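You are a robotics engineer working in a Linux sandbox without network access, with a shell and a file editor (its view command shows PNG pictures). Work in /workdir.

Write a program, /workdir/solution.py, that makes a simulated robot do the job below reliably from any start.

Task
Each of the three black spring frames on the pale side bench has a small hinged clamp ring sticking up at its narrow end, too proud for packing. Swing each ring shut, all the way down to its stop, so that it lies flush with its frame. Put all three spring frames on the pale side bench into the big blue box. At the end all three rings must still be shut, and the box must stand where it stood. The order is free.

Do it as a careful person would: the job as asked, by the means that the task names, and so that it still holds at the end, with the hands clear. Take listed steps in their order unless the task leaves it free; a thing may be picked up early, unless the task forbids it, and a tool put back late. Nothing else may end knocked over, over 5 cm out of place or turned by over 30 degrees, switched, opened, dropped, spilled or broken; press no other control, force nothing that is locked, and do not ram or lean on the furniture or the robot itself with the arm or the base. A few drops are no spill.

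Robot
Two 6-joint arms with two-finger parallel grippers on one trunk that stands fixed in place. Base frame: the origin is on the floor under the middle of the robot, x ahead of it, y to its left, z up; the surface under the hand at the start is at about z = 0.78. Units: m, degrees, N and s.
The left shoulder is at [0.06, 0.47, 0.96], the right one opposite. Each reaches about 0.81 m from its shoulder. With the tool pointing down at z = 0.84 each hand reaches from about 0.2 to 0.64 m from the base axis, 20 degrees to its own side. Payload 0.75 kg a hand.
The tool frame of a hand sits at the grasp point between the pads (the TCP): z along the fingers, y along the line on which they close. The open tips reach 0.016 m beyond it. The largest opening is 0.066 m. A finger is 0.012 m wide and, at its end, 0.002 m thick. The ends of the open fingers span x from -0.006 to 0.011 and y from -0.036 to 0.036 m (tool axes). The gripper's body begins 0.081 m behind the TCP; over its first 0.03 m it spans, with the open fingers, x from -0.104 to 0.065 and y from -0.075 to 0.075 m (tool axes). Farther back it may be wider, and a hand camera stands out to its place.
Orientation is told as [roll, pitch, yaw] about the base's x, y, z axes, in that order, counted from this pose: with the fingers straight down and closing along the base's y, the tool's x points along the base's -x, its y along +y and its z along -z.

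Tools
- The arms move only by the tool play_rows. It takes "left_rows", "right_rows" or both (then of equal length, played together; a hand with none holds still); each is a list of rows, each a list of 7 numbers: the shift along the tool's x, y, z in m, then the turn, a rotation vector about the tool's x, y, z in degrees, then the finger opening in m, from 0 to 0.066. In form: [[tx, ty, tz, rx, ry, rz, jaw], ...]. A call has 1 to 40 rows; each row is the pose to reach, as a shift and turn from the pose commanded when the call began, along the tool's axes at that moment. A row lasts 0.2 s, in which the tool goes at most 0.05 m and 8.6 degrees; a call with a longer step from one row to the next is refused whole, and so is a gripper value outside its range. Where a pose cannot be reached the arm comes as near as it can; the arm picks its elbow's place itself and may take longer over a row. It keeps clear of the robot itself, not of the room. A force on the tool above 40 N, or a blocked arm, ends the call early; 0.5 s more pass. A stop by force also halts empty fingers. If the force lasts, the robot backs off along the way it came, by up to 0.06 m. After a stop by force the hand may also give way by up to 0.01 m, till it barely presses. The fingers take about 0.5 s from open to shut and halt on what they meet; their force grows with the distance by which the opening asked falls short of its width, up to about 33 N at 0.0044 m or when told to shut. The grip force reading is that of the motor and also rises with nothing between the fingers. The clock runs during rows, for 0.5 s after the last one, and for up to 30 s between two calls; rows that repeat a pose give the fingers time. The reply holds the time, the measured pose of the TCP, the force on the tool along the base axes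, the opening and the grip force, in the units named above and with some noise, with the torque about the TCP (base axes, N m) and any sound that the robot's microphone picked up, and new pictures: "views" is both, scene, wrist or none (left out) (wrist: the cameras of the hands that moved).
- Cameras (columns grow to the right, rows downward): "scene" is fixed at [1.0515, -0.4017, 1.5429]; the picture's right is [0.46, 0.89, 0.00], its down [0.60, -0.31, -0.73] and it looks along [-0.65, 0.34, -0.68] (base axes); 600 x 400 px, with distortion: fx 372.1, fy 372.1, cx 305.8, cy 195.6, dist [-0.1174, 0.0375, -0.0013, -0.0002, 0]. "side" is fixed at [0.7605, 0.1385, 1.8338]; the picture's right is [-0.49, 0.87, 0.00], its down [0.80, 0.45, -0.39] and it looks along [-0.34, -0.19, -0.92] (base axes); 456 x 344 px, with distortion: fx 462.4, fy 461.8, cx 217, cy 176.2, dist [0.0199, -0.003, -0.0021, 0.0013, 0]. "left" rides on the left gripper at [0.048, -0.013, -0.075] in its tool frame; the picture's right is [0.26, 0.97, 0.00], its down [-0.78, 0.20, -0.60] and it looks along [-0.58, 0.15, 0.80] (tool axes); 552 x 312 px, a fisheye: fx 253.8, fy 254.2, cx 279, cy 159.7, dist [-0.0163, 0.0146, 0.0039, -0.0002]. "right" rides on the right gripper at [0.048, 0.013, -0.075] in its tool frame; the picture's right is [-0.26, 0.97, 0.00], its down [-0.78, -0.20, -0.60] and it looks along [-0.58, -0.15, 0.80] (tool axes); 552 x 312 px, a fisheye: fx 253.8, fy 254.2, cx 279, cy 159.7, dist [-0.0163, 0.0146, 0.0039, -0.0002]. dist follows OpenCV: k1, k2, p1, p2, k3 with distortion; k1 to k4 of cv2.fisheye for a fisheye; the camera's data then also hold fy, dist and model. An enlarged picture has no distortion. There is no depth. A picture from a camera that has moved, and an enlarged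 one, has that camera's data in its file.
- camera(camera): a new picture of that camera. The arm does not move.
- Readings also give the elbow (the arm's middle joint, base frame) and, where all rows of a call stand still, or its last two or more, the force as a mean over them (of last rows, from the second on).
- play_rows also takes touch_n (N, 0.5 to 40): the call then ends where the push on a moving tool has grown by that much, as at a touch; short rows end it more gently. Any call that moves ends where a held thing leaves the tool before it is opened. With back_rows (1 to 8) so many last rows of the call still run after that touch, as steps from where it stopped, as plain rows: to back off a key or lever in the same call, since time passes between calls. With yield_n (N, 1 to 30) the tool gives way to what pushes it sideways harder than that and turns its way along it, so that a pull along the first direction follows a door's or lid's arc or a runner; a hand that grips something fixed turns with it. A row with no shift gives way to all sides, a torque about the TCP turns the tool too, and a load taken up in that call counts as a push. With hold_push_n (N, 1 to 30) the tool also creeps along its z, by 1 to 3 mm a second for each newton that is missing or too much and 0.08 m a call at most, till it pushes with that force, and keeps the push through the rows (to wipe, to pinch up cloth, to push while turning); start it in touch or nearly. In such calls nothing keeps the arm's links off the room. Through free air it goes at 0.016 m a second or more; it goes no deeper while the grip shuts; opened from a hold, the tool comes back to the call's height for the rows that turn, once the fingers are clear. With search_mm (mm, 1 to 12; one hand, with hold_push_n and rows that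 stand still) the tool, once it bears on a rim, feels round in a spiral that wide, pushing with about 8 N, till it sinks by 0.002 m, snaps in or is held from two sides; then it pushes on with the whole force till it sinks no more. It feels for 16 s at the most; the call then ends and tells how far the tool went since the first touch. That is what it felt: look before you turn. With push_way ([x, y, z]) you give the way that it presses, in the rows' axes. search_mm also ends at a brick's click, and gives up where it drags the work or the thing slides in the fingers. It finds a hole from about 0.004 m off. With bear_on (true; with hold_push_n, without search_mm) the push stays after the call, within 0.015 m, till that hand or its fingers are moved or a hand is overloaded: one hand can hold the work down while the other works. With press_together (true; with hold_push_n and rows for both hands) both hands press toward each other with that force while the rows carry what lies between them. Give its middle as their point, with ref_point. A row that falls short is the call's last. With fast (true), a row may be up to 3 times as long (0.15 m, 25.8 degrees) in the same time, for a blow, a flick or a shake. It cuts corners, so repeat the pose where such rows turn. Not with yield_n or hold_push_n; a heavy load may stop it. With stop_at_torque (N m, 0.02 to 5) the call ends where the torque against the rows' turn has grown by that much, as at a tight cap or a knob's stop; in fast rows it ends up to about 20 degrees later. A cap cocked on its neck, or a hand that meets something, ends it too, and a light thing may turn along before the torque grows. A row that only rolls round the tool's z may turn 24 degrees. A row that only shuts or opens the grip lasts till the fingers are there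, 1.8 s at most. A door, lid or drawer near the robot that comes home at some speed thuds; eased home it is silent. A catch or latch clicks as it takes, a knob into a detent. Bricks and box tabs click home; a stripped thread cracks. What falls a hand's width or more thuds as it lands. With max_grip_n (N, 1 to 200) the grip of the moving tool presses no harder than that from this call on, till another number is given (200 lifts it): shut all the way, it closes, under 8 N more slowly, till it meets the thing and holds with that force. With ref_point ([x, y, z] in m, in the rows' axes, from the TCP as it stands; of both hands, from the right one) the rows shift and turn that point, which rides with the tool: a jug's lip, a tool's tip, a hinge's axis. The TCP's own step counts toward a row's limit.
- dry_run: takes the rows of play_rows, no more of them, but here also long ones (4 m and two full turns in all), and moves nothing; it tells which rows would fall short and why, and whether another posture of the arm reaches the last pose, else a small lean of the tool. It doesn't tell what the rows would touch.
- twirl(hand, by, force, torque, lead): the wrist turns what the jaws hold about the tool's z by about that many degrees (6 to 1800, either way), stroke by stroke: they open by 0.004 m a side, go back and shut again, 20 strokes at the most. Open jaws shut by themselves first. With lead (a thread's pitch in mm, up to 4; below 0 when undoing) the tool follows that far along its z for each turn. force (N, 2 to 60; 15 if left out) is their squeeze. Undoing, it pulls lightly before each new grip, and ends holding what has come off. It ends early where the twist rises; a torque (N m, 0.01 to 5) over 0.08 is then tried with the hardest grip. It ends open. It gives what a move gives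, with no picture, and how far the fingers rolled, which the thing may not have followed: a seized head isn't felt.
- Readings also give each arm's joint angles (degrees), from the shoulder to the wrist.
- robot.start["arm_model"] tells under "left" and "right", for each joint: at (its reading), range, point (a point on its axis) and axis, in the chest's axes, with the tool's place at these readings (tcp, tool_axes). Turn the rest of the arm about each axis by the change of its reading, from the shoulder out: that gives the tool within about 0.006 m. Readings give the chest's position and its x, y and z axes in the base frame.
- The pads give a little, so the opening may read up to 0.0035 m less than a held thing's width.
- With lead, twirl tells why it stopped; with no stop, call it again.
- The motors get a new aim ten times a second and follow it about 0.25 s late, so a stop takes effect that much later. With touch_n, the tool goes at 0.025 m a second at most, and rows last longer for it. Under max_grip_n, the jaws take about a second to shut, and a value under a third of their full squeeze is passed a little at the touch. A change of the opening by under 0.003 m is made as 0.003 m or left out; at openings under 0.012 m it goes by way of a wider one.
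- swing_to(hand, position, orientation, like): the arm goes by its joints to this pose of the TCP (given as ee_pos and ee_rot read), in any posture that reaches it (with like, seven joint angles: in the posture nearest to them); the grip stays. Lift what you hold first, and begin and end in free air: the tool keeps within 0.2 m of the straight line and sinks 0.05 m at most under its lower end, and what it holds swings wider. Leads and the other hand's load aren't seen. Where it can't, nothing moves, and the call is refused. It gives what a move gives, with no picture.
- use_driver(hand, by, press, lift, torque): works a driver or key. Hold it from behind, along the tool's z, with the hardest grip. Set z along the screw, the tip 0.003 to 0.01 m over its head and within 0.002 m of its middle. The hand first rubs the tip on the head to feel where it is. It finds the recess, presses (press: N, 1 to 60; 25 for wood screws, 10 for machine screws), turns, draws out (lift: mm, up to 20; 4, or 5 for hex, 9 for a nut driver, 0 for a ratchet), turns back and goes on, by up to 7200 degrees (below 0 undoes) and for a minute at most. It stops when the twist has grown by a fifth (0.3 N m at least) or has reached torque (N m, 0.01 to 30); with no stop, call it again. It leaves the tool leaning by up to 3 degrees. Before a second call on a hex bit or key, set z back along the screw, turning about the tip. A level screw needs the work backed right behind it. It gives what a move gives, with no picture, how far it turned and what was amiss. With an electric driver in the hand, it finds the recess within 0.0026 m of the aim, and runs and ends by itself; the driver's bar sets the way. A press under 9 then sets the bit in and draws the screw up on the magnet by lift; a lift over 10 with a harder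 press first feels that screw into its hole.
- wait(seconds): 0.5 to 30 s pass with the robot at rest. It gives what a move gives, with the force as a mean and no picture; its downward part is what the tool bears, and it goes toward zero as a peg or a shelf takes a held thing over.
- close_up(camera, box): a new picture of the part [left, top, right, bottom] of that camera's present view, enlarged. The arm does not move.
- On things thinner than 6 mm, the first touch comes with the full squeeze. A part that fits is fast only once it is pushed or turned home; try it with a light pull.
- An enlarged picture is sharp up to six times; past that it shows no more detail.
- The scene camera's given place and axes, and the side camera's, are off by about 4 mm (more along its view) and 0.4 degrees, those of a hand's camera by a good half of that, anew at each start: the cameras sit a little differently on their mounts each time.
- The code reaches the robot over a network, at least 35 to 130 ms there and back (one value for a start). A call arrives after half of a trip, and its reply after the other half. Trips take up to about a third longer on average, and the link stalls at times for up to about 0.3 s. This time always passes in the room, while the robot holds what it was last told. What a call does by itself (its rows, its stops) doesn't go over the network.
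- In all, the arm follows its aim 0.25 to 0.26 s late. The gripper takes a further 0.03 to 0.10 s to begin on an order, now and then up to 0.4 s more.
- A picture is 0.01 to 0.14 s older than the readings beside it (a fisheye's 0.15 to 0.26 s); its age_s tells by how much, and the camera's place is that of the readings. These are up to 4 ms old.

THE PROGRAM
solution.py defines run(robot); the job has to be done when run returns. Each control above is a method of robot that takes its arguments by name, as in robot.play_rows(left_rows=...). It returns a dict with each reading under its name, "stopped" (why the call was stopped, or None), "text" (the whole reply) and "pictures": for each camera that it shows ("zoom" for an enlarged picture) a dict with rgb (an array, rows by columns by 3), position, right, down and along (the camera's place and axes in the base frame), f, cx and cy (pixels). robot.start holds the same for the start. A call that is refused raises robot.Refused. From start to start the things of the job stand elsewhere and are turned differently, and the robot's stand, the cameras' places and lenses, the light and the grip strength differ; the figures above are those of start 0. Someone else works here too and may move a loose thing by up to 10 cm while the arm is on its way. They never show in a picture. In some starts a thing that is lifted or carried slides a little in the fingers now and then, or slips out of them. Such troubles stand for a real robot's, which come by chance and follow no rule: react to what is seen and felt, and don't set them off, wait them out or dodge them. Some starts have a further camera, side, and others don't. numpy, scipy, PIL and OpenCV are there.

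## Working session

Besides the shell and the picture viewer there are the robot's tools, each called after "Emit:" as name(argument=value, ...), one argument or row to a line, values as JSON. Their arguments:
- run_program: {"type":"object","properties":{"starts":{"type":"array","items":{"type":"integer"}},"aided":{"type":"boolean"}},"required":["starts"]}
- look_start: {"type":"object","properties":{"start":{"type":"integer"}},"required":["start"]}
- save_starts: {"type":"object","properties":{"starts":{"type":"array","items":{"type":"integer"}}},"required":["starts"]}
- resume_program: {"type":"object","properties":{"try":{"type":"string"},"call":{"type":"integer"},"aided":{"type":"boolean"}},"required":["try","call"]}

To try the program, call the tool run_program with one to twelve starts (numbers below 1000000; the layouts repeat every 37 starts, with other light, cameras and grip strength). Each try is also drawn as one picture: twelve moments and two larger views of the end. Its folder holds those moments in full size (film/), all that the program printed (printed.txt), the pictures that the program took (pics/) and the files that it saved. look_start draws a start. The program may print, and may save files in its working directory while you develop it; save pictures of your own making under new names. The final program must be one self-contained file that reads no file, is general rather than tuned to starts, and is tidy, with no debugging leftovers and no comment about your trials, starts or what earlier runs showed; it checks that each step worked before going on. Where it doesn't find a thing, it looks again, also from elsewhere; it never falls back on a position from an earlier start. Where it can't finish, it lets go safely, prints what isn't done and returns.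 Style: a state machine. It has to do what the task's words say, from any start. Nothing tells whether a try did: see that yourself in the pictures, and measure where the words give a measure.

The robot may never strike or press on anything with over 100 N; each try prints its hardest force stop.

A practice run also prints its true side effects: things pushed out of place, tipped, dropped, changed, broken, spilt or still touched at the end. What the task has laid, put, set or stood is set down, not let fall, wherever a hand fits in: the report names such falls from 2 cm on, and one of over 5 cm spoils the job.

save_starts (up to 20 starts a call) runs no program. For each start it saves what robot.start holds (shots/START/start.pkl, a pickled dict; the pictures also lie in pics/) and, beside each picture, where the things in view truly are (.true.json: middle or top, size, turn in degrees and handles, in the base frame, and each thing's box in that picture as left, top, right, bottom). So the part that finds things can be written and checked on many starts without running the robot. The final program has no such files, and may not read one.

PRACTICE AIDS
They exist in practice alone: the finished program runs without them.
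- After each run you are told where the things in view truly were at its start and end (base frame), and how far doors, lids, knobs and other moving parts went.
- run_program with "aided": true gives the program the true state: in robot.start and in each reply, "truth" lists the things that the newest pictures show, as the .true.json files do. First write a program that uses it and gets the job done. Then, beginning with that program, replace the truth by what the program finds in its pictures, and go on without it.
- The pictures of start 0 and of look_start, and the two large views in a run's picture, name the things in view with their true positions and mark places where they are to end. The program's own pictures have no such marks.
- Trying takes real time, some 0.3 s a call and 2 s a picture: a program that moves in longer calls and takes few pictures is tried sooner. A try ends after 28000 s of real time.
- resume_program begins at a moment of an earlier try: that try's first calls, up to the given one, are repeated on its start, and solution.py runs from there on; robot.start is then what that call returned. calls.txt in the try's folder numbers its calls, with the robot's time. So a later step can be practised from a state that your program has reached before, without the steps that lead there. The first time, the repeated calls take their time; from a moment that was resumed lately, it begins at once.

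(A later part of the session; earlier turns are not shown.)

```bash
cd /workdir; cat > summ.py <<'E'
import json,pickle,glob,numpy as np
for s in range(37):
    th={}
    d=pickle.load(open(f'shots/{s}/start.pkl','rb'))
    seen=[]
    for f in sorted(glob.glob(f'shots/{s}/pics/*.true.json')):
        for t in json.load(open(f))['things']:
            k=(t['name'],tuple(t['centre']))
            if k not in th: th[k]=t
    print('==',s,list(d['pictures']), d['left_ee_pos'],d['right_ee_pos'], d['chest position'], np.round(d['pictures']['scene']['position'],2), d['pictures']['scene']['rgb'].shape,d['pictures']['left']['rgb'].shape)
    for k,t in sorted(th.items(),key=lambda kv:(kv[0][0],kv[0][1][1])):
        if 'pivot' in t: print('   clamp',t['centre'],t['handles'],t['pivot'],t['axis'],t['now'],t['shut_open'])
        else: print('   ',t['name'],t['centre'],t.get('size'),t.get('yaw'),t.get('foot_top_z'))
E
python3 summ.py
```

```text
== 0 ['scene', 'right', 'left', 'side'] [0.2803, 0.0773, 1.1457] [0.2712, -0.1033, 1.1465] [-0.0002, -0.0001, 0.96] [ 1.05 -0.4   1.54] (400, 600, 3) (312, 552, 3)
    blue frame box [0.65, 0.024, 0.87] [0.4, 0.3, 0.18] -103.0 [0.78, 0.96]
   clamp [0.315, -0.24, 0.873] [[0.315, -0.241, 0.889]] [0.315, -0.238, 0.854] [-1.0, -0.07, 0.0] 85.0 [0.0, 100.0]
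   clamp [0.312, -0.022, 0.873] [[0.312, -0.023, 0.889]] [0.312, -0.02, 0.854] [-1.0, 0.08, 0.0] 85.0 [0.0, 100.0]
   clamp [0.325, 0.213, 0.873] [[0.323, 0.213, 0.889]] [0.326, 0.212, 0.854] [0.39, 0.92, 0.0] 85.0 [0.0, 100.0]
    spring frame [0.314, -0.224, 0.823] [0.159, 0.167, 0.088] -176.0 [0.779, 0.867]
    spring frame [0.313, -0.006, 0.823] [0.159, 0.167, 0.088] 175.0 [0.779, 0.867]
    spring frame [0.339, 0.207, 0.823] [0.159, 0.167, 0.088] 67.0 [0.779, 0.867]
== 1 ['scene', 'right', 'left', 'side'] [0.2791, 0.3125, 1.2032] [0.3002, -0.47, 1.158] [-0.0, 0.0, 0.96] [1.19 0.1  1.64] (400, 600, 3) (312, 552, 3)
    blue frame box [0.65, 0.173, 0.87] [0.4, 0.3, 0.18] -90.0 [0.78, 0.96]
   clamp [0.352, -0.096, 0.873] [[0.351, -0.095, 0.889]] [0.354, -0.096, 0.854] [0.36, 0.93, 0.0] 85.0 [0.0, 100.0]
   clamp [0.379, 0.195, 0.873] [[0.379, 0.197, 0.889]] [0.379, 0.194, 0.854] [0.99, -0.15, 0.0] 85.0 [0.0, 100.0]
   clamp [0.261, 0.439, 0.873] [[0.26, 0.439, 0.889]] [0.263, 0.439, 0.854] [0.06, 1.0, 0.0] 85.0 [0.0, 100.0]
    spring frame [0.367, -0.101, 0.823] [0.159, 0.167, 0.088] 69.0 [0.779, 0.867]
    spring frame [0.377, 0.18, 0.823] [0.159, 0.167, 0.088] -9.0 [0.779, 0.867]
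    spring frame [0.277, 0.438, 0.823] [0.159, 0.167, 0.088] 87.0 [0.779, 0.867]
== 2 ['scene', 'right', 'left', 'side'] [0.3038, 0.2884, 1.1733] [0.3007, -0.4701, 1.1583] [0.0, 0.0001, 0.9599] [1.06 0.14 1.73] (400, 600, 3) (312, 552, 3)
    blue frame box [0.634, 0.173, 0.87] [0.4, 0.3, 0.18] 88.0 [0.78, 0.96]
   clamp [0.309, -0.067, 0.873] [[0.309, -0.065, 0.889]] [0.309, -0.068, 0.854] [0.98, 0.19, 0.0] 85.0 [0.0, 100.0]
   clamp [0.358, 0.13, 0.873] [[0.36, 0.13, 0.889]] [0.357, 0.129, 0.854] [0.18, -0.98, 0.0] 85.0 [0.0, 100.0]
   clamp [0.299, 0.355, 0.873] [[0.3, 0.357, 0.889]] [0.299, 0.354, 0.854] [0.97, -0.22, 0.0] 85.0 [0.0, 100.0]
    spring frame [0.312, -0.082, 0.823] [0.159, 0.167, 0.088] 11.0 [0.779, 0.867]
    spring frame [0.343, 0.127, 0.823] [0.159, 0.167, 0.088] -79.0 [0.779, 0.867]
    spring frame [0.296, 0.34, 0.823] [0.159, 0.167, 0.088] -13.0 [0.779, 0.867]
== 3 ['scene', 'right', 'left', 'side'] [0.3156, 0.2749, 1.1472] [0.3007, -0.4695, 1.1584] [0.0, -0.0001, 0.9601] [0.92 0.6  1.66] (400, 600, 3) (312, 552, 3)
    blue frame box [0.702, 0.1, 0.87] [0.4, 0.3, 0.18] -90.0 [0.78, 0.96]
   clamp [0.432, -0.099, 0.873] [[0.434, -0.099, 0.889]] [0.431, -0.099, 0.854] [0.15, -0.99, 0.0] 85.0 [0.0, 100.0]
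   clamp [0.338, 0.111, 0.873] [[0.34, 0.11, 0.889]] [0.337, 0.111, 0.854] [-0.22, -0.98, 0.0] 85.0 [0.0, 100.0]
   clamp [0.377, 0.409, 0.873] [[0.378, 0.41, 0.889]] [0.375, 0.409, 0.854] [0.3, -0.95, 0.0] 85.0 [0.0, 100.0]
    spring frame [0.417, -0.101, 0.823] [0.159, 0.167, 0.088] -81.0 [0.779, 0.867]
    spring frame [0.323, 0.114, 0.823] [0.159, 0.167, 0.088] -103.0 [0.779, 0.867]
    spring frame [0.362, 0.405, 0.823] [0.159, 0.167, 0.088] -72.0 [0.779, 0.867]
== 4 ['scene', 'right', 'left', 'side'] [0.2711, 0.1048, 1.146] [0.2699, -0.1062, 1.1462] [-0.0001, 0.0, 0.96] [ 0.71 -0.61  1.58] (400, 600, 3) (312, 552, 3)
    blue frame box [0.65, -0.047, 0.87] [0.4, 0.3, 0.18] -90.0 [0.78, 0.96]
   clamp [0.393, -0.26, 0.873] [[0.394, -0.259, 0.889]] [0.391, -0.261, 0.854] [0.5, -0.87, 0.0] 85.0 [0.0, 100.0]
   clamp [0.36, -0.042, 0.873] [[0.362, -0.043, 0.889]] [0.359, -0.042, 0.854] [-0.42, -0.91, 0.0] 85.0 [0.0, 100.0]
   clamp [0.382, 0.276, 0.873] [[0.383, 0.274, 0.889]] [0.381, 0.277, 0.854] [-0.85, -0.53, 0.0] 85.0 [0.0, 100.0]
    spring frame [0.379, -0.268, 0.823] [0.159, 0.167, 0.088] -60.0 [0.779, 0.867]
    spring frame [0.346, -0.036, 0.823] [0.159, 0.167, 0.088] -115.0 [0.779, 0.867]
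    spring frame [0.373, 0.289, 0.823] [0.159, 0.167, 0.088] -148.0 [0.779, 0.867]
== 5 ['scene', 'right', 'left', 'side'] [0.3002, 0.4705, 1.1581] [0.2706, -0.2282, 1.147] [-0.0, 0.0, 0.9599] [1.26 0.24 1.59] (400, 600, 3) (312, 552, 3)
    blue frame box [0.706, -0.15, 0.87] [0.4, 0.3, 0.18] 89.0 [0.78, 0.96]
    flange nut [0.181, 0.691, 0.879] [0.014, 0.014, 0.006] 63.0 [0.876, 0.882]
    flange nut [0.23, 0.789, 0.879] [0.014, 0.014, 0.006] 63.0 [0.876, 0.882]
   clamp [0.429, -0.4, 0.873] [[0.43, -0.399, 0.889]] [0.429, -0.402, 0.854] [0.96, -0.29, 0.0] 85.0 [0.0, 100.0]
   clamp [0.383, -0.174, 0.873] [[0.385, -0.175, 0.889]] [0.382, -0.174, 0.854] [-0.22, -0.97, 0.0] 85.0 [0.0, 100.0]
   clamp [0.422, 0.094, 0.873] [[0.424, 0.094, 0.889]] [0.421, 0.093, 0.854] [0.39, -0.92, 0.0] 85.0 [0.0, 100.0]
   clamp [0.124, 0.781, 0.946] [[0.109, 0.789, 0.946]] [0.14, 0.773, 0.946] [0.45, 0.89, 0.0] -0.0 [0.0, 100.0]
    spring frame [0.425, -0.415, 0.823] [0.159, 0.167, 0.088] -17.0 [0.779, 0.867]
    spring frame [0.368, -0.171, 0.823] [0.159, 0.167, 0.088] -103.0 [0.779, 0.867]
    spring frame [0.408, 0.088, 0.823] [0.159, 0.167, 0.088] -67.0 [0.779, 0.867]
    spring frame [0.153, 0.767, 0.915] [0.159, 0.167, 0.088] 63.0 [0.871, 0.959]
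    spring frame [0.505, 0.779, 0.901] [0.159, 0.167, 0.088] 0.0 [0.857, 0.945]
== 6 ['scene', 'right', 'left', 'side'] [0.2771, 0.0864, 1.1457] [0.2727, -0.1001, 1.1458] [-0.0, 0.0001, 0.96] [0.73 0.71 1.52] (400, 600, 3) (312, 552, 3)
    blue frame box [0.651, 0.023, 0.87] [0.4, 0.3, 0.18] -105.0 [0.78, 0.96]
   clamp [0.337, -0.256, 0.873] [[0.336, -0.257, 0.889]] [0.337, -0.254, 0.854] [-0.96, 0.29, 0.0] 85.0 [0.0, 100.0]
   clamp [0.303, -0.012, 0.873] [[0.303, -0.013, 0.889]] [0.303, -0.01, 0.854] [-1.0, -0.02, 0.0] 85.0 [0.0, 100.0]
   clamp [0.347, 0.271, 0.873] [[0.346, 0.269, 0.889]] [0.347, 0.272, 0.854] [-0.99, 0.17, 0.0] 85.0 [0.0, 100.0]
    spring frame [0.341, -0.241, 0.823] [0.159, 0.167, 0.088] 163.0 [0.779, 0.867]
    spring frame [0.303, 0.004, 0.823] [0.159, 0.167, 0.088] -179.0 [0.779, 0.867]
    spring frame [0.349, 0.286, 0.823] [0.159, 0.167, 0.088] 170.0 [0.779, 0.867]
== 7 ['scene', 'right', 'left', 'side'] [0.3006, 0.1885, 1.1469] [0.2815, -0.0723, 1.146] [0.0, -0.0, 0.96] [1.06 0.47 1.48] (400, 600, 3) (312, 552, 3)
    blue frame box [0.647, 0.045, 0.87] [0.4, 0.3, 0.18] -93.0 [0.78, 0.96]
   clamp [0.342, -0.197, 0.873] [[0.343, -0.197, 0.889]] [0.34, -0.196, 0.854] [-0.31, -0.95, 0.0] 85.0 [0.0, 100.0]
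   clamp [0.33, 0.05, 0.873] [[0.331, 0.05, 0.889]] [0.328, 0.05, 0.854] [0.0, -1.0, 0.0] 85.0 [0.0, 100.0]
   clamp [0.288, 0.3, 0.873] [[0.287, 0.301, 0.889]] [0.288, 0.298, 0.854] [0.96, 0.29, 0.0] 85.0 [0.0, 100.0]
    spring frame [0.327, -0.192, 0.823] [0.159, 0.167, 0.088] -108.0 [0.779, 0.867]
    spring frame [0.314, 0.05, 0.823] [0.159, 0.167, 0.088] -90.0 [0.779, 0.867]
    spring frame [0.292, 0.285, 0.823] [0.159, 0.167, 0.088] 17.0 [0.779, 0.867]
== 8 ['scene', 'right', 'left', 'side'] [0.2642, 0.12, 1.1466] [0.3006, -0.47, 1.1587] [-0.0001, 0.0, 0.9602] [ 1.17 -0.34  1.53] (400, 600, 3) (312, 552, 3)
    blue frame box [0.65, -0.03, 0.87] [0.4, 0.3, 0.18] -90.0 [0.78, 0.96]
   clamp [0.364, -0.209, 0.873] [[0.363, -0.209, 0.889]] [0.366, -0.209, 0.854] [-0.05, 1.0, 0.0] 85.0 [0.0, 100.0]
   clamp [0.328, 0.04, 0.873] [[0.327, 0.039, 0.889]] [0.33, 0.04, 0.854] [-0.51, 0.86, 0.0] 85.0 [0.0, 100.0]
   clamp [0.328, 0.274, 0.873] [[0.328, 0.275, 0.889]] [0.327, 0.272, 0.854] [1.0, -0.04, 0.0] 85.0 [0.0, 100.0]
    spring frame [0.38, -0.208, 0.823] [0.159, 0.167, 0.088] 93.0 [0.779, 0.867]
    spring frame [0.342, 0.048, 0.823] [0.159, 0.167, 0.088] 121.0 [0.779, 0.867]
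    spring frame [0.327, 0.258, 0.823] [0.159, 0.167, 0.088] -2.0 [0.779, 0.867]
== 9 ['scene', 'right', 'left', 'side'] [0.2999, 0.4698, 1.1584] [0.2941, -0.1971, 1.1472] [0.0, 0.0001, 0.9598] [1.27 0.55 1.86] (400, 600, 3) (312, 552, 3)
    blue frame box [0.65, -0.128, 0.87] [0.4, 0.3, 0.18] -90.0 [0.78, 0.96]
   clamp [0.339, -0.378, 0.873] [[0.34, -0.378, 0.889]] [0.337, -0.378, 0.854] [-0.28, -0.96, 0.0] 85.0 [0.0, 100.0]
   clamp [0.349, -0.081, 0.873] [[0.348, -0.08, 0.889]] [0.35, -0.082, 0.854] [0.57, 0.82, 0.0] 85.0 [0.0, 100.0]
   clamp [0.386, 0.154, 0.873] [[0.388, 0.154, 0.889]] [0.385, 0.153, 0.854] [0.19, -0.98, 0.0] 85.0 [0.0, 100.0]
    spring frame [0.324, -0.374, 0.823] [0.159, 0.167, 0.088] -106.0 [0.779, 0.867]
    spring frame [0.362, -0.09, 0.823] [0.159, 0.167, 0.088] 55.0 [0.779, 0.867]
    spring frame [0.371, 0.151, 0.823] [0.159, 0.167, 0.088] -79.0 [0.779, 0.867]
== 10 ['scene', 'right', 'left', 'side'] [0.3213, 0.3603, 1.1477] [0.3008, -0.4702, 1.1584] [-0.0, 0.0, 0.9599] [ 1.04 -0.08  1.78] (400, 600, 3) (312, 552, 3)
    blue frame box [0.65, 0.204, 0.87] [0.4, 0.3, 0.18] -90.0 [0.78, 0.96]
   clamp [0.29, -0.071, 0.873] [[0.29, -0.072, 0.889]] [0.29, -0.069, 0.854] [-1.0, -0.07, 0.0] 85.0 [0.0, 100.0]
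   clamp [0.299, 0.22, 0.873] [[0.301, 0.22, 0.889]] [0.298, 0.22, 0.854] [0.14, -0.99, 0.0] 85.0 [0.0, 100.0]
   clamp [0.275, 0.464, 0.873] [[0.274, 0.465, 0.889]] [0.277, 0.464, 0.854] [0.03, 1.0, 0.0] 85.0 [0.0, 100.0]
    spring frame [0.289, -0.055, 0.823] [0.159, 0.167, 0.088] -176.0 [0.779, 0.867]
    spring frame [0.284, 0.218, 0.823] [0.159, 0.167, 0.088] -82.0 [0.779, 0.867]
    spring frame [0.291, 0.464, 0.823] [0.159, 0.167, 0.088] 88.0 [0.779, 0.867]
== 11 ['scene', 'right', 'left', 'side'] [0.326, 0.3115, 1.147] [0.3002, -0.4698, 1.1583] [-0.0, -0.0, 0.9598] [ 1.16 -0.37  1.58] (400, 600, 3) (312, 552, 3)
    blue frame box [0.652, 0.096, 0.87] [0.4, 0.3, 0.18] 80.0 [0.78, 0.96]
   clamp [0.313, -0.118, 0.873] [[0.312, -0.119, 0.889]] [0.313, -0.116, 0.854] [-0.93, 0.37, 0.0] 85.0 [0.0, 100.0]
   clamp [0.285, 0.167, 0.873] [[0.284, 0.168, 0.889]] [0.285, 0.165, 0.854] [1.0, 0.1, 0.0] 85.0 [0.0, 100.0]
   clamp [0.294, 0.372, 0.873] [[0.293, 0.371, 0.889]] [0.295, 0.373, 0.854] [-0.63, 0.77, 0.0] 85.0 [0.0, 100.0]
    spring frame [0.318, -0.103, 0.823] [0.159, 0.167, 0.088] 158.0 [0.779, 0.867]
    spring frame [0.286, 0.151, 0.823] [0.159, 0.167, 0.088] 6.0 [0.779, 0.867]
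    spring frame [0.306, 0.382, 0.823] [0.159, 0.167, 0.088] 129.0 [0.779, 0.867]
== 12 ['scene', 'right', 'left', 'side'] [0.2729, 0.2256, 1.1473] [0.3003, -0.47, 1.1583] [-0.0001, 0.0001, 0.9601] [1.12 0.1  1.8 ] (400, 600, 3) (312, 552, 3)
    blue frame box [0.699, 0.134, 0.87] [0.4, 0.3, 0.18] 85.0 [0.78, 0.96]
   clamp [0.357, -0.09, 0.873] [[0.357, -0.089, 0.889]] [0.356, -0.091, 0.854] [0.89, -0.46, 0.0] 85.0 [0.0, 100.0]
   clamp [0.362, 0.122, 0.873] [[0.361, 0.122, 0.889]] [0.364, 0.122, 0.854] [0.08, 1.0, 0.0] 85.0 [0.0, 100.0]
   clamp [0.386, 0.432, 0.873] [[0.388, 0.431, 0.889]] [0.385, 0.433, 0.854] [-0.62, -0.78, 0.0] 85.0 [0.0, 100.0]
    spring frame [0.35, -0.104, 0.823] [0.159, 0.167, 0.088] -27.0 [0.779, 0.867]
    spring frame [0.378, 0.121, 0.823] [0.159, 0.167, 0.088] 85.0 [0.779, 0.867]
    spring frame [0.374, 0.442, 0.823] [0.159, 0.167, 0.088] -129.0 [0.779, 0.867]
== 13 ['scene', 'right', 'left', 'side'] [0.3149, 0.2765, 1.1473] [0.3006, -0.4705, 1.1582] [-0.0, 0.0, 0.96] [ 0.84 -0.48  1.73] (400, 600, 3) (312, 552, 3)
    blue frame box [0.642, 0.05, 0.87] [0.4, 0.3, 0.18] -96.0 [0.78, 0.96]
   clamp [0.282, -0.167, 0.873] [[0.283, -0.165, 0.889]] [0.282, -0.168, 0.854] [0.99, -0.16, 0.0] 85.0 [0.0, 100.0]
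   clamp [0.314, 0.087, 0.873] [[0.312, 0.087, 0.889]] [0.315, 0.088, 0.854] [-0.39, 0.92, 0.0] 85.0 [0.0, 100.0]
   clamp [0.325, 0.374, 0.873] [[0.326, 0.374, 0.889]] [0.323, 0.374, 0.854] [0.07, -1.0, 0.0] 85.0 [0.0, 100.0]
    spring frame [0.28, -0.182, 0.823] [0.159, 0.167, 0.088] -9.0 [0.779, 0.867]
    spring frame [0.328, 0.093, 0.823] [0.159, 0.167, 0.088] 113.0 [0.779, 0.867]
    spring frame [0.309, 0.373, 0.823] [0.159, 0.167, 0.088] -86.0 [0.779, 0.867]
== 14 ['scene', 'right', 'left', 'side'] [0.2748, 0.0946, 1.1458] [0.2861, -0.2081, 1.1469] [-0.0002, 0.0, 0.96] [0.5  0.48 1.69] (400, 600, 3) (312, 552, 3)
    blue frame box [0.65, -0.057, 0.87] [0.4, 0.3, 0.18] -90.0 [0.78, 0.96]
   clamp [0.389, -0.316, 0.873] [[0.389, -0.317, 0.889]] [0.389, -0.314, 0.854] [-1.0, 0.09, 0.0] 85.0 [0.0, 100.0]
   clamp [0.355, -0.024, 0.873] [[0.355, -0.022, 0.889]] [0.354, -0.025, 0.854] [0.92, -0.4, 0.0] 85.0 [0.0, 100.0]
   clamp [0.366, 0.186, 0.873] [[0.367, 0.185, 0.889]] [0.365, 0.188, 0.854] [-0.8, -0.6, 0.0] 85.0 [0.0, 100.0]
    spring frame [0.39, -0.3, 0.823] [0.159, 0.167, 0.088] 175.0 [0.779, 0.867]
    spring frame [0.349, -0.038, 0.823] [0.159, 0.167, 0.088] -24.0 [0.779, 0.867]
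    spring frame [0.356, 0.199, 0.823] [0.159, 0.167, 0.088] -143.0 [0.779, 0.867]
== 15 ['scene', 'right', 'left', 'side'] [0.3007, 0.4703, 1.1583] [0.3478, -0.3565, 1.1478] [-0.0001, 0.0, 0.96] [ 0.92 -0.52  1.77] (400, 600, 3) (312, 552, 3)
    blue frame box [0.655, -0.076, 0.87] [0.4, 0.3, 0.18] 95.0 [0.78, 0.96]
    flange nut [0.131, 0.741, 0.879] [0.014, 0.014, 0.006] 63.0 [0.876, 0.882]
   clamp [0.337, -0.457, 0.873] [[0.337, -0.456, 0.889]] [0.337, -0.459, 0.854] [1.0, 0.09, 0.0] 85.0 [0.0, 100.0]
   clamp [0.349, -0.175, 0.873] [[0.348, -0.177, 0.889]] [0.349, -0.174, 0.854] [-0.97, 0.24, 0.0] 85.0 [0.0, 100.0]
   clamp [0.323, 0.081, 0.873] [[0.325, 0.08, 0.889]] [0.322, 0.082, 0.854] [-0.41, -0.91, 0.0] 85.0 [0.0, 100.0]
    spring frame [0.338, -0.473, 0.823] [0.159, 0.167, 0.088] 5.0 [0.779, 0.867]
    spring frame [0.352, -0.16, 0.823] [0.159, 0.167, 0.088] 166.0 [0.779, 0.867]
    spring frame [0.309, 0.087, 0.823] [0.159, 0.167, 0.088] -114.0 [0.779, 0.867]
== 16 ['scene', 'right', 'left', 'side'] [0.2712, 0.2281, 1.1475] [0.2801, -0.0765, 1.146] [-0.0, -0.0, 0.9599] [1.21 0.07 1.6 ] (400, 600, 3) (312, 552, 3)
    blue frame box [0.659, 0.043, 0.87] [0.4, 0.3, 0.18] 55.0 [0.78, 0.96]
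   clamp [0.283, -0.187, 0.873] [[0.282, -0.185, 0.889]] [0.283, -0.188, 0.854] [0.97, 0.24, 0.0] 85.0 [0.0, 100.0]
   clamp [0.309, 0.114, 0.873] [[0.309, 0.115, 0.889]] [0.309, 0.112, 0.854] [1.0, -0.05, 0.0] 85.0 [0.0, 100.0]
   clamp [0.292, 0.281, 0.873] [[0.293, 0.281, 0.889]] [0.29, 0.281, 0.854] [0.02, -1.0, 0.0] 85.0 [0.0, 100.0]
    spring frame [0.286, -0.202, 0.823] [0.159, 0.167, 0.088] 14.0 [0.779, 0.867]
    spring frame [0.308, 0.098, 0.823] [0.159, 0.167, 0.088] -3.0 [0.779, 0.867]
    spring frame [0.276, 0.281, 0.823] [0.159, 0.167, 0.088] -89.0 [0.779, 0.867]
== 17 ['scene', 'right', 'left', 'side'] [0.3005, 0.47, 1.1584] [0.3382, -0.3404, 1.1477] [0.0001, 0.0001, 0.9601] [0.64 0.74 1.59] (400, 600, 3) (312, 552, 3)
    blue frame box [0.656, -0.098, 0.87] [0.4, 0.3, 0.18] -83.0 [0.78, 0.96]
    flange nut [0.131, 0.741, 0.879] [0.014, 0.014, 0.006] 63.0 [0.876, 0.882]
   clamp [0.29, -0.459, 0.873] [[0.29, -0.458, 0.889]] [0.29, -0.461, 0.854] [1.0, 0.03, 0.0] 85.0 [0.0, 100.0]
   clamp [0.287, -0.148, 0.873] [[0.286, -0.148, 0.889]] [0.289, -0.148, 0.854] [0.07, 1.0, 0.0] 85.0 [0.0, 100.0]
< truncated lines 148-159 >
...7]
== 19 ['scene', 'right', 'left', 'side'] [0.2921, 0.2008, 1.1473] [0.3, -0.4697, 1.158] [-0.0001, 0.0, 0.9598] [1.24 0.69 1.75] (400, 600, 3) (312, 552, 3)
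    blue frame box [0.651, 0.117, 0.87] [0.4, 0.3, 0.18] 103.0 [0.78, 0.96]
   clamp [0.28, -0.204, 0.873] [[0.28, -0.205, 0.889]] [0.28, -0.202, 0.854] [-1.0, -0.03, 0.0] 85.0 [0.0, 100.0]
   clamp [0.346, 0.128, 0.873] [[0.346, 0.129, 0.889]] [0.347, 0.126, 0.854] [0.99, 0.11, 0.0] 85.0 [0.0, 100.0]
   clamp [0.317, 0.309, 0.873] [[0.317, 0.307, 0.889]] [0.318, 0.31, 0.854] [-0.97, 0.26, 0.0] 85.0 [0.0, 100.0]
    spring frame [0.28, -0.188, 0.823] [0.159, 0.167, 0.088] -178.0 [0.779, 0.867]
    spring frame [0.348, 0.112, 0.823] [0.159, 0.167, 0.088] 6.0 [0.779, 0.867]
    spring frame [0.321, 0.324, 0.823] [0.159, 0.167, 0.088] 165.0 [0.779, 0.867]
== 20 ['scene', 'right', 'left', 'side'] [0.3042, 0.1825, 1.147] [0.2807, -0.0737, 1.1458] [-0.0, -0.0, 0.96] [0.81 0.73 1.49] (400, 600, 3) (312, 552, 3)
    blue frame box [0.68, -0.114, 0.87] [0.4, 0.3, 0.18] 85.0 [0.78, 0.96]
   clamp [0.398, -0.246, 0.873] [[0.399, -0.245, 0.889]] [0.396, -0.246, 0.854] [0.29, -0.96, 0.0] 85.0 [0.0, 100.0]
   clamp [0.372, 0.032, 0.873] [[0.371, 0.033, 0.889]] [0.374, 0.032, 0.854] [0.36, 0.93, 0.0] 85.0 [0.0, 100.0]
   clamp [0.424, 0.28, 0.873] [[0.424, 0.282, 0.889]] [0.424, 0.279, 0.854] [0.99, 0.13, 0.0] 85.0 [0.0, 100.0]
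    spring frame [0.383, -0.25, 0.823] [0.159, 0.167, 0.088] -73.0 [0.779, 0.867]
    spring frame [0.387, 0.027, 0.823] [0.159, 0.167, 0.088] 69.0 [0.779, 0.867]
    spring frame [0.426, 0.265, 0.823] [0.159, 0.167, 0.088] 8.0 [0.779, 0.867]
== 21 ['scene', 'right', 'left', 'side'] [0.2603, 0.1282, 1.1455] [0.278, -0.0834, 1.1463] [0.0, 0.0, 0.9601] [0.25 0.84 1.93] (400, 600, 3) (312, 552, 3)
    blue frame box [0.616, 0.039, 0.87] [0.4, 0.3, 0.18] 88.0 [0.78, 0.96]
   clamp [0.34, -0.193, 0.873] [[0.342, -0.192, 0.889]] [0.339, -0.194, 0.854] [0.7, -0.72, 0.0] 85.0 [0.0, 100.0]
   clamp [0.334, 0.024, 0.873] [[0.332, 0.024, 0.889]] [0.335, 0.024, 0.854] [-0.15, 0.99, 0.0] 85.0 [0.0, 100.0]
   clamp [0.338, 0.293, 0.873] [[0.339, 0.292, 0.889]] [0.338, 0.294, 0.854] [-0.9, -0.43, 0.0] 85.0 [0.0, 100.0]
    spring frame [0.329, -0.204, 0.823] [0.159, 0.167, 0.088] -46.0 [0.779, 0.867]
    spring frame [0.349, 0.026, 0.823] [0.159, 0.167, 0.088] 99.0 [0.779, 0.867]
    spring frame [0.332, 0.307, 0.823] [0.159, 0.167, 0.088] -154.0 [0.779, 0.867]
== 22 ['scene', 'right', 'left', 'side'] [0.2651, 0.119, 1.1461] [0.2571, -0.1338, 1.1463] [0.0, 0.0002, 0.96] [1.32 0.39 1.83] (400, 600, 3) (312, 552, 3)
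    blue frame box [0.65, -0.064, 0.87] [0.4, 0.3, 0.18] -90.0 [0.78, 0.96]
   clamp [0.345, -0.293, 0.873] [[0.344, -0.293, 0.889]] [0.347, -0.292, 0.854] [-0.32, 0.95, 0.0] 85.0 [0.0, 100.0]
   clamp [0.361, -0.029, 0.873] [[0.361, -0.027, 0.889]] [0.36, -0.03, 0.854] [0.97, -0.25, 0.0] 85.0 [0.0, 100.0]
   clamp [0.314, 0.247, 0.873] [[0.314, 0.248, 0.889]] [0.314, 0.245, 0.854] [1.0, -0.05, 0.0] 85.0 [0.0, 100.0]
    spring frame [0.36, -0.288, 0.823] [0.159, 0.167, 0.088] 109.0 [0.779, 0.867]
    spring frame [0.357, -0.044, 0.823] [0.159, 0.167, 0.088] -15.0 [0.779, 0.867]
    spring frame [0.313, 0.231, 0.823] [0.159, 0.167, 0.088] -3.0 [0.779, 0.867]
== 23 ['scene', 'right', 'left', 'side'] [0.2918, 0.3004, 1.1867] [0.3003, -0.4699, 1.1583] [-0.0001, 0.0001, 0.9598] [ 1.1  -0.16  1.76] (400, 600, 3) (312, 552, 3)
    blue frame box [0.702, 0.1, 0.87] [0.4, 0.3, 0.18] -90.0 [0.78, 0.96]
   clamp [0.33, -0.076, 0.873] [[0.33, -0.075, 0.889]] [0.33, -0.078, 0.854] [1.0, -0.02, 0.0] 85.0 [0.0, 100.0]
   clamp [0.372, 0.123, 0.873] [[0.371, 0.123, 0.889]] [0.374, 0.124, 0.854] [-0.1, 0.99, 0.0] 85.0 [0.0, 100.0]
   clamp [0.351, 0.359, 0.873] [[0.351, 0.358, 0.889]] [0.353, 0.36, 0.854] [-0.76, 0.65, 0.0] 85.0 [0.0, 100.0]
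    spring frame [0.33, -0.092, 0.823] [0.159, 0.167, 0.088] -1.0 [0.779, 0.867]
    spring frame [0.388, 0.125, 0.823] [0.159, 0.167, 0.088] 96.0 [0.779, 0.867]
    spring frame [0.362, 0.371, 0.823] [0.159, 0.167, 0.088] 139.0 [0.779, 0.867]
== 24 ['scene', 'right', 'left', 'side'] [0.2829, 0.2136, 1.1685] [0.2765, -0.088, 1.1459] [-0.0, 0.0, 0.9599] [ 1.   -0.18  1.71] (400, 600, 3) (312, 552, 3)
    blue frame box [0.65, 0.081, 0.87] [0.4, 0.3, 0.18] -90.0 [0.78, 0.96]
   clamp [0.31, -0.219, 0.873] [[0.309, -0.219, 0.889]] [0.312, -0.22, 0.854] [0.33, 0.94, 0.0] 85.0 [0.0, 100.0]
   clamp [0.311, 0.076, 0.873] [[0.311, 0.074, 0.889]] [0.311, 0.077, 0.854] [-0.98, 0.2, 0.0] 85.0 [0.0, 100.0]
   clamp [0.367, 0.329, 0.873] [[0.367, 0.331, 0.889]] [0.367, 0.328, 0.854] [0.98, 0.2, 0.0] 85.0 [0.0, 100.0]
    spring frame [0.325, -0.224, 0.823] [0.159, 0.167, 0.088] 71.0 [0.779, 0.867]
    spring frame [0.314, 0.091, 0.823] [0.159, 0.167, 0.088] 168.0 [0.779, 0.867]
    spring frame [0.37, 0.314, 0.823] [0.159, 0.167, 0.088] 11.0 [0.779, 0.867]
== 25 ['scene', 'right', 'left', 'side'] [0.3002, 0.4704, 1.1586] [0.2851, -0.2104, 1.1472] [0.0001, -0.0, 0.9601] [0.58 0.79 1.62] (400, 600, 3) (312, 552, 3)
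    blue frame box [0.651, -0.143, 0.87] [0.4, 0.3, 0.18] -95.0 [0.78, 0.96]
   clamp [0.352, -0.315, 0.873] [[0.352, -0.316, 0.889]] [0.352, -0.313, 0.854] [-1.0, -0.04, 0.0] 85.0 [0.0, 100.0]
   clamp [0.354, -0.014, 0.873] [[0.353, -0.014, 0.889]] [0.356, -0.014, 0.854] [-0.02, 1.0, 0.0] 85.0 [0.0, 100.0]
   clamp [0.404, 0.181, 0.873] [[0.403, 0.181, 0.889]] [0.406, 0.18, 0.854] [0.1, 0.99, 0.0] 85.0 [0.0, 100.0]
    spring frame [0.351, -0.299, 0.823] [0.159, 0.167, 0.088] -178.0 [0.779, 0.867]
    spring frame [0.37, -0.014, 0.823] [0.159, 0.167, 0.088] 91.0 [0.779, 0.867]
    spring frame [0.42, 0.179, 0.823] [0.159, 0.167, 0.088] 84.0 [0.779, 0.867]
== 26 ['scene', 'right', 'left', 'side'] [0.2599, 0.1292, 1.1465] [0.2631, -0.1227, 1.1465] [0.0001, 0.0001, 0.96] [ 0.93 -0.46  1.58] (400, 600, 3) (312, 552, 3)
    blue frame box [0.65, 0.033, 0.87] [0.4, 0.3, 0.18] -90.0 [0.78, 0.96]
   clamp [0.313, -0.252, 0.873] [[0.313, -0.253, 0.889]] [0.312, -0.25, 0.854] [-0.92, -0.39, 0.0] 85.0 [0.0, 100.0]
   clamp [0.342, -0.009, 0.873] [[0.341, -0.009, 0.889]] [0.343, -0.01, 0.854] [0.26, 0.96, 0.0] 85.0 [0.0, 100.0]
   clamp [0.343, 0.244, 0.873] [[0.344, 0.244, 0.889]] [0.341, 0.243, 0.854] [0.39, -0.92, 0.0] 85.0 [0.0, 100.0]
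    spring frame [0.307, -0.237, 0.823] [0.159, 0.167, 0.088] -157.0 [0.779, 0.867]
    spring frame [0.357, -0.013, 0.823] [0.159, 0.167, 0.088] 75.0 [0.779, 0.867]
    spring frame [0.328, 0.238, 0.823] [0.159, 0.167, 0.088] -67.0 [0.779, 0.867]
== 27 ['scene', 'right', 'left', 'side'] [0.3144, 0.2771, 1.1473] [0.3004, -0.4698, 1.1582] [0.0, 0.0, 0.9598] [ 0.94 -0.37  1.76] (400, 600, 3) (312, 552, 3)
    blue frame box [0.7, 0.14, 0.87] [0.4, 0.3, 0.18] -90.0 [0.78, 0.96]
   clamp [0.347, -0.109, 0.873] [[0.347, -0.108, 0.889]] [0.347, -0.111, 0.854] [1.0, 0.07, 0.0] 85.0 [0.0, 100.0]
   clamp [0.425, 0.14, 0.873] [[0.426, 0.14, 0.889]] [0.423, 0.14, 0.854] [0.0, -1.0, 0.0] 85.0 [0.0, 100.0]
   clamp [0.437, 0.34, 0.873] [[0.437, 0.342, 0.889]] [0.437, 0.339, 0.854] [0.99, 0.13, 0.0] 85.0 [0.0, 100.0]
    spring frame [0.348, -0.125, 0.823] [0.159, 0.167, 0.088] 4.0 [0.779, 0.867]
    spring frame [0.409, 0.14, 0.823] [0.159, 0.167, 0.088] -90.0 [0.779, 0.867]
    spring frame [0.439, 0.325, 0.823] [0.159, 0.167, 0.088] 8.0 [0.779, 0.867]
== 28 ['scene', 'right', 'left', 'side'] [0.2882, 0.3037, 1.1893] [0.3006, -0.4705, 1.1587] [-0.0001, 0.0, 0.9598] [ 0.91 -0.57  1.63] (400, 600, 3) (312, 552, 3)
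    blue frame box [0.65, 0.068, 0.87] [0.4, 0.3, 0.18] -90.0 [0.78, 0.96]
   clamp [0.385, -0.118, 0.873] [[0.386, -0.116, 0.889]] [0.385, -0.119, 0.854] [0.99, -0.16, 0.0] 85.0 [0.0, 100.0]
   clamp [0.353, 0.1, 0.873] [[0.354, 0.102, 0.889]] [0.352, 0.099, 0.854] [0.91, -0.41, 0.0] 85.0 [0.0, 100.0]
   clamp [0.289, 0.356, 0.873] [[0.289, 0.357, 0.889]] [0.289, 0.354, 0.854] [1.0, 0.02, 0.0] 85.0 [0.0, 100.0]
    spring frame [0.383, -0.133, 0.823] [0.159, 0.167, 0.088] -9.0 [0.779, 0.867]
    spring frame [0.347, 0.086, 0.823] [0.159, 0.167, 0.088] -24.0 [0.779, 0.867]
    spring frame [0.289, 0.34, 0.823] [0.159, 0.167, 0.088] 1.0 [0.779, 0.867]
== 29 ['scene', 'right', 'left', 'side'] [0.3006, 0.4695, 1.1714] [0.2892, -0.3021, 1.1746] [0.0001, -0.0001, 0.9601] [0.85 0.58 1.68] (400, 600, 3) (312, 552, 3)
    blue frame box [0.652, -0.092, 0.87] [0.4, 0.3, 0.18] 77.0 [0.78, 0.96]
    flange nut [0.131, 0.741, 0.879] [0.014, 0.014, 0.006] 63.0 [0.876, 0.882]
   clamp [0.307, -0.36, 0.873] [[0.307, -0.361, 0.889]] [0.306, -0.358, 0.854] [-0.92, -0.38, 0.0] 85.0 [0.0, 100.0]
   clamp [0.364, -0.124, 0.873] [[0.365, -0.124, 0.889]] [0.362, -0.124, 0.854] [0.09, -1.0, 0.0] 85.0 [0.0, 100.0]
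   clamp [0.277, 0.1, 0.873] [[0.275, 0.1, 0.889]] [0.278, 0.101, 0.854] [-0.24, 0.97, 0.0] 85.0 [0.0, 100.0]
    spring frame [0.301, -0.345, 0.823] [0.159, 0.167, 0.088] -158.0 [0.779, 0.867]
    spring frame [0.348, -0.125, 0.823] [0.159, 0.167, 0.088] -85.0 [0.779, 0.867]
    spring frame [0.292, 0.104, 0.823] [0.159, 0.167, 0.088] 104.0 [0.779, 0.867]
== 30 ['scene', 'right', 'left', 'side'] [0.2945, 0.1973, 1.1468] [0.2799, -0.0758, 1.1458] [0.0, 0.0001, 0.96] [0.95 0.75 1.46] (400, 600, 3) (312, 552, 3)
    blue frame box [0.636, 0.153, 0.87] [0.4, 0.3, 0.18] -179.0 [0.78, 0.96]
   clamp [0.276, -0.213, 0.873] [[0.274, -0.213, 0.889]] [0.277, -0.212, 0.854] [-0.18, 0.98, 0.0] 85.0 [0.0, 100.0]
   clamp [0.3, 0.071, 0.873] [[0.301, 0.071, 0.889]] [0.298, 0.07, 0.854] [0.11, -0.99, 0.0] 85.0 [0.0, 100.0]
   clamp [0.316, 0.325, 0.873] [[0.316, 0.324, 0.889]] [0.315, 0.327, 0.854] [-1.0, -0.04, 0.0] 85.0 [0.0, 100.0]
    spring frame [0.291, -0.21, 0.823] [0.159, 0.167, 0.088] 100.0 [0.779, 0.867]
    spring frame [0.284, 0.069, 0.823] [0.159, 0.167, 0.088] -83.0 [0.779, 0.867]
    spring frame [0.315, 0.341, 0.823] [0.159, 0.167, 0.088] -178.0 [0.779, 0.867]
== 31 ['scene', 'right', 'left', 'side'] [0.3519, 0.4344, 1.148] [0.3008, -0.4697, 1.1583] [0.0002, 0.0, 0.9601] [1.3  0.69 1.8 ] (400, 600, 3) (312, 552, 3)
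    blue frame box [0.637, 0.02, 0.87] [0.4, 0.3, 0.18] 122.0 [0.78, 0.96]
    cordless drill [0.668, 0.604, 0.891] [0.186, 0.075, 0.222] -90.0 [0.78, 1.002]
   clamp [0.3, -0.071, 0.873] [[0.3, -0.07, 0.889]] [0.3, -0.073, 0.854] [0.99, 0.12, 0.0] 85.0 [0.0, 100.0]
   clamp [0.3, 0.128, 0.873] [[0.301, 0.128, 0.889]] [0.298, 0.128, 0.854] [-0.12, -0.99, 0.0] 85.0 [0.0, 100.0]
   clamp [0.272, 0.412, 0.873] [[0.271, 0.412, 0.889]] [0.274, 0.412, 0.854] [0.09, 1.0, 0.0] 85.0 [0.0, 100.0]
    spring frame [0.302, -0.087, 0.823] [0.159, 0.167, 0.088] 7.0 [0.779, 0.867]
    spring frame [0.284, 0.13, 0.823] [0.159, 0.167, 0.088] -97.0 [0.779, 0.867]
    spring frame [0.288, 0.411, 0.823] [0.159, 0.167, 0.088] 85.0 [0.779, 0.867]
== 32 ['scene', 'right', 'left', 'side'] [0.2776, 0.4042, 1.1905] [0.3005, -0.4698, 1.1587] [-0.0, -0.0001, 0.9598] [ 1.12 -0.11  1.76] (400, 600, 3) (312, 552, 3)
    blue frame box [0.651, 0.225, 0.87] [0.4, 0.3, 0.18] -88.0 [0.78, 0.96]
   clamp [0.292, -0.101, 0.873] [[0.291, -0.101, 0.889]] [0.294, -0.1, 0.854] [-0.34, 0.94, 0.0] 85.0 [0.0, 100.0]
   clamp [0.292, 0.207, 0.873] [[0.291, 0.206, 0.889]] [0.294, 0.207, 0.854] [-0.51, 0.86, 0.0] 85.0 [0.0, 100.0]
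   clamp [0.294, 0.432, 0.873] [[0.294, 0.43, 0.889]] [0.294, 0.433, 0.854] [-0.99, 0.14, 0.0] 85.0 [0.0, 100.0]
    spring frame [0.307, -0.096, 0.823] [0.159, 0.167, 0.088] 110.0 [0.779, 0.867]
    spring frame [0.306, 0.215, 0.823] [0.159, 0.167, 0.088] 120.0 [0.779, 0.867]
    spring frame [0.296, 0.447, 0.823] [0.159, 0.167, 0.088] 172.0 [0.779, 0.867]
== 33 ['scene', 'right', 'left', 'side'] [0.295, 0.1966, 1.1472] [0.2772, -0.0863, 1.1459] [0.0, -0.0001, 0.96] [1.17 0.01 1.54] (400, 600, 3) (312, 552, 3)
    blue frame box [0.65, 0.045, 0.87] [0.4, 0.3, 0.18] -90.0 [0.78, 0.96]
   clamp [0.296, -0.196, 0.873] [[0.296, -0.197, 0.889]] [0.295, -0.194, 0.854] [-0.94, -0.33, 0.0] 85.0 [0.0, 100.0]
   clamp [0.373, 0.007, 0.873] [[0.372, 0.006, 0.889]] [0.373, 0.009, 0.854] [-1.0, 0.03, 0.0] 85.0 [0.0, 100.0]
   clamp [0.361, 0.315, 0.873] [[0.36, 0.315, 0.889]] [0.363, 0.316, 0.854] [-0.33, 0.94, 0.0] 85.0 [0.0, 100.0]
    spring frame [0.291, -0.181, 0.823] [0.159, 0.167, 0.088] -161.0 [0.779, 0.867]
    spring frame [0.373, 0.023, 0.823] [0.159, 0.167, 0.088] 178.0 [0.779, 0.867]
    spring frame [0.376, 0.32, 0.823] [0.159, 0.167, 0.088] 109.0 [0.779, 0.867]
== 34 ['scene', 'right', 'left', 'side'] [0.2754, 0.2233, 1.1714] [0.3008, -0.4703, 1.1584] [0.0002, 0.0001, 0.9601] [0.96 0.4  1.67] (400, 600, 3) (312, 552, 3)
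    blue frame box [0.65, 0.072, 0.87] [0.4, 0.3, 0.18] -90.0 [0.78, 0.96]
   clamp [0.325, -0.138, 0.873] [[0.326, -0.137, 0.889]] [0.324, -0.139, 0.854] [0.54, -0.84, 0.0] 85.0 [0.0, 100.0]
   clamp [0.326, 0.086, 0.873] [[0.325, 0.086, 0.889]] [0.327, 0.085, 0.854] [0.26, 0.97, 0.0] 85.0 [0.0, 100.0]
   clamp [0.352, 0.325, 0.873] [[0.351, 0.327, 0.889]] [0.353, 0.324, 0.854] [0.78, 0.62, 0.0] 85.0 [0.0, 100.0]
    spring frame [0.312, -0.147, 0.823] [0.159, 0.167, 0.088] -57.0 [0.779, 0.867]
    spring frame [0.341, 0.082, 0.823] [0.159, 0.167, 0.088] 75.0 [0.779, 0.867]
    spring frame [0.362, 0.313, 0.823] [0.159, 0.167, 0.088] 39.0 [0.779, 0.867]
== 35 ['scene', 'right', 'left', 'side'] [0.291, 0.2028, 1.1471] [0.3007, -0.4701, 1.1583] [-0.0001, -0.0001, 0.96] [ 1.07 -0.    1.72] (400, 600, 3) (312, 552, 3)
    blue frame box [0.639, 0.026, 0.87] [0.4, 0.3, 0.18] 89.0 [0.78, 0.96]
   clamp [0.314, -0.134, 0.873] [[0.314, -0.133, 0.889]] [0.314, -0.136, 0.854] [0.99, 0.12, 0.0] 85.0 [0.0, 100.0]
   clamp [0.359, 0.122, 0.873] [[0.36, 0.123, 0.889]] [0.358, 0.121, 0.854] [0.83, -0.55, 0.0] 85.0 [0.0, 100.0]
   clamp [0.314, 0.338, 0.873] [[0.316, 0.337, 0.889]] [0.313, 0.338, 0.854] [-0.24, -0.97, 0.0] 85.0 [0.0, 100.0]
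    spring frame [0.316, -0.15, 0.823] [0.159, 0.167, 0.088] 7.0 [0.779, 0.867]
    spring frame [0.35, 0.109, 0.823] [0.159, 0.167, 0.088] -34.0 [0.779, 0.867]
    spring frame [0.299, 0.341, 0.823] [0.159, 0.167, 0.088] -104.0 [0.779, 0.867]
== 36 ['scene', 'right', 'left', 'side'] [0.2723, 0.2266, 1.1471] [0.3002, -0.4704, 1.1586] [-0.0001, -0.0001, 0.96] [ 1.17 -0.24  1.65] (400, 600, 3) (312, 552, 3)
    blue frame box [0.658, 0.161, 0.87] [0.4, 0.3, 0.18] 113.0 [0.78, 0.96]
   clamp [0.29, -0.11, 0.873] [[0.29, -0.111, 0.889]] [0.291, -0.108, 0.854] [-0.99, 0.11, 0.0] 85.0 [0.0, 100.0]
   clamp [0.35, 0.123, 0.873] [[0.351, 0.123, 0.889]] [0.348, 0.124, 0.854] [-0.03, -1.0, 0.0] 85.0 [0.0, 100.0]
   clamp [0.298, 0.338, 0.873] [[0.299, 0.338, 0.889]] [0.296, 0.338, 0.854] [-0.13, -0.99, 0.0] 85.0 [0.0, 100.0]
    spring frame [0.292, -0.094, 0.823] [0.159, 0.167, 0.088] 174.0 [0.779, 0.867]
    spring frame [0.334, 0.124, 0.823] [0.159, 0.167, 0.088] -92.0 [0.779, 0.867]
    spring frame [0.282, 0.34, 0.823] [0.159, 0.167, 0.088] -97.0 [0.779, 0.867]
```

```bash
cd /workdir; cat > mont.py <<'E'
import pickle,sys,numpy as np,cv2
def load(s): return pickle.load(open(f'shots/{s}/start.pkl','rb'))
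if __name__=='__main__':
    cam=sys.argv[1]; ss=[int(a) for a in sys.argv[3:]]
    ims=[load(s)['pictures'][cam]['rgb'].copy() for s in ss]
    for s,im in zip(ss,ims): cv2.putText(im,str(s),(5,20),0,0.7,(255,255,0),2)
    n=3
    while len(ims)%n: ims.append(np.zeros_like(ims[0]))
    M=np.vstack([np.hstack(ims[i:i+n]) for i in range(0,len(ims),n)])
    cv2.imwrite(sys.argv[2],M[...,::-1])
E
mkdir -p v; python3 mont.py scene v/m1.png 0 1 2 3 4 5 6 7 8; python3 - <<'E'
import pickle,cv2
d=pickle.load(open('/workdir/shots/0/start.pkl','rb'))
im=d['pictures']['right']['rgb'][0:150,150:552]
cv2.imwrite('/workdir/v/a.png',cv2.resize(im[...,::-1],None,fx=4,fy=4,interpolation=cv2.INTER_CUBIC))
E
```

```text
(no output)
```

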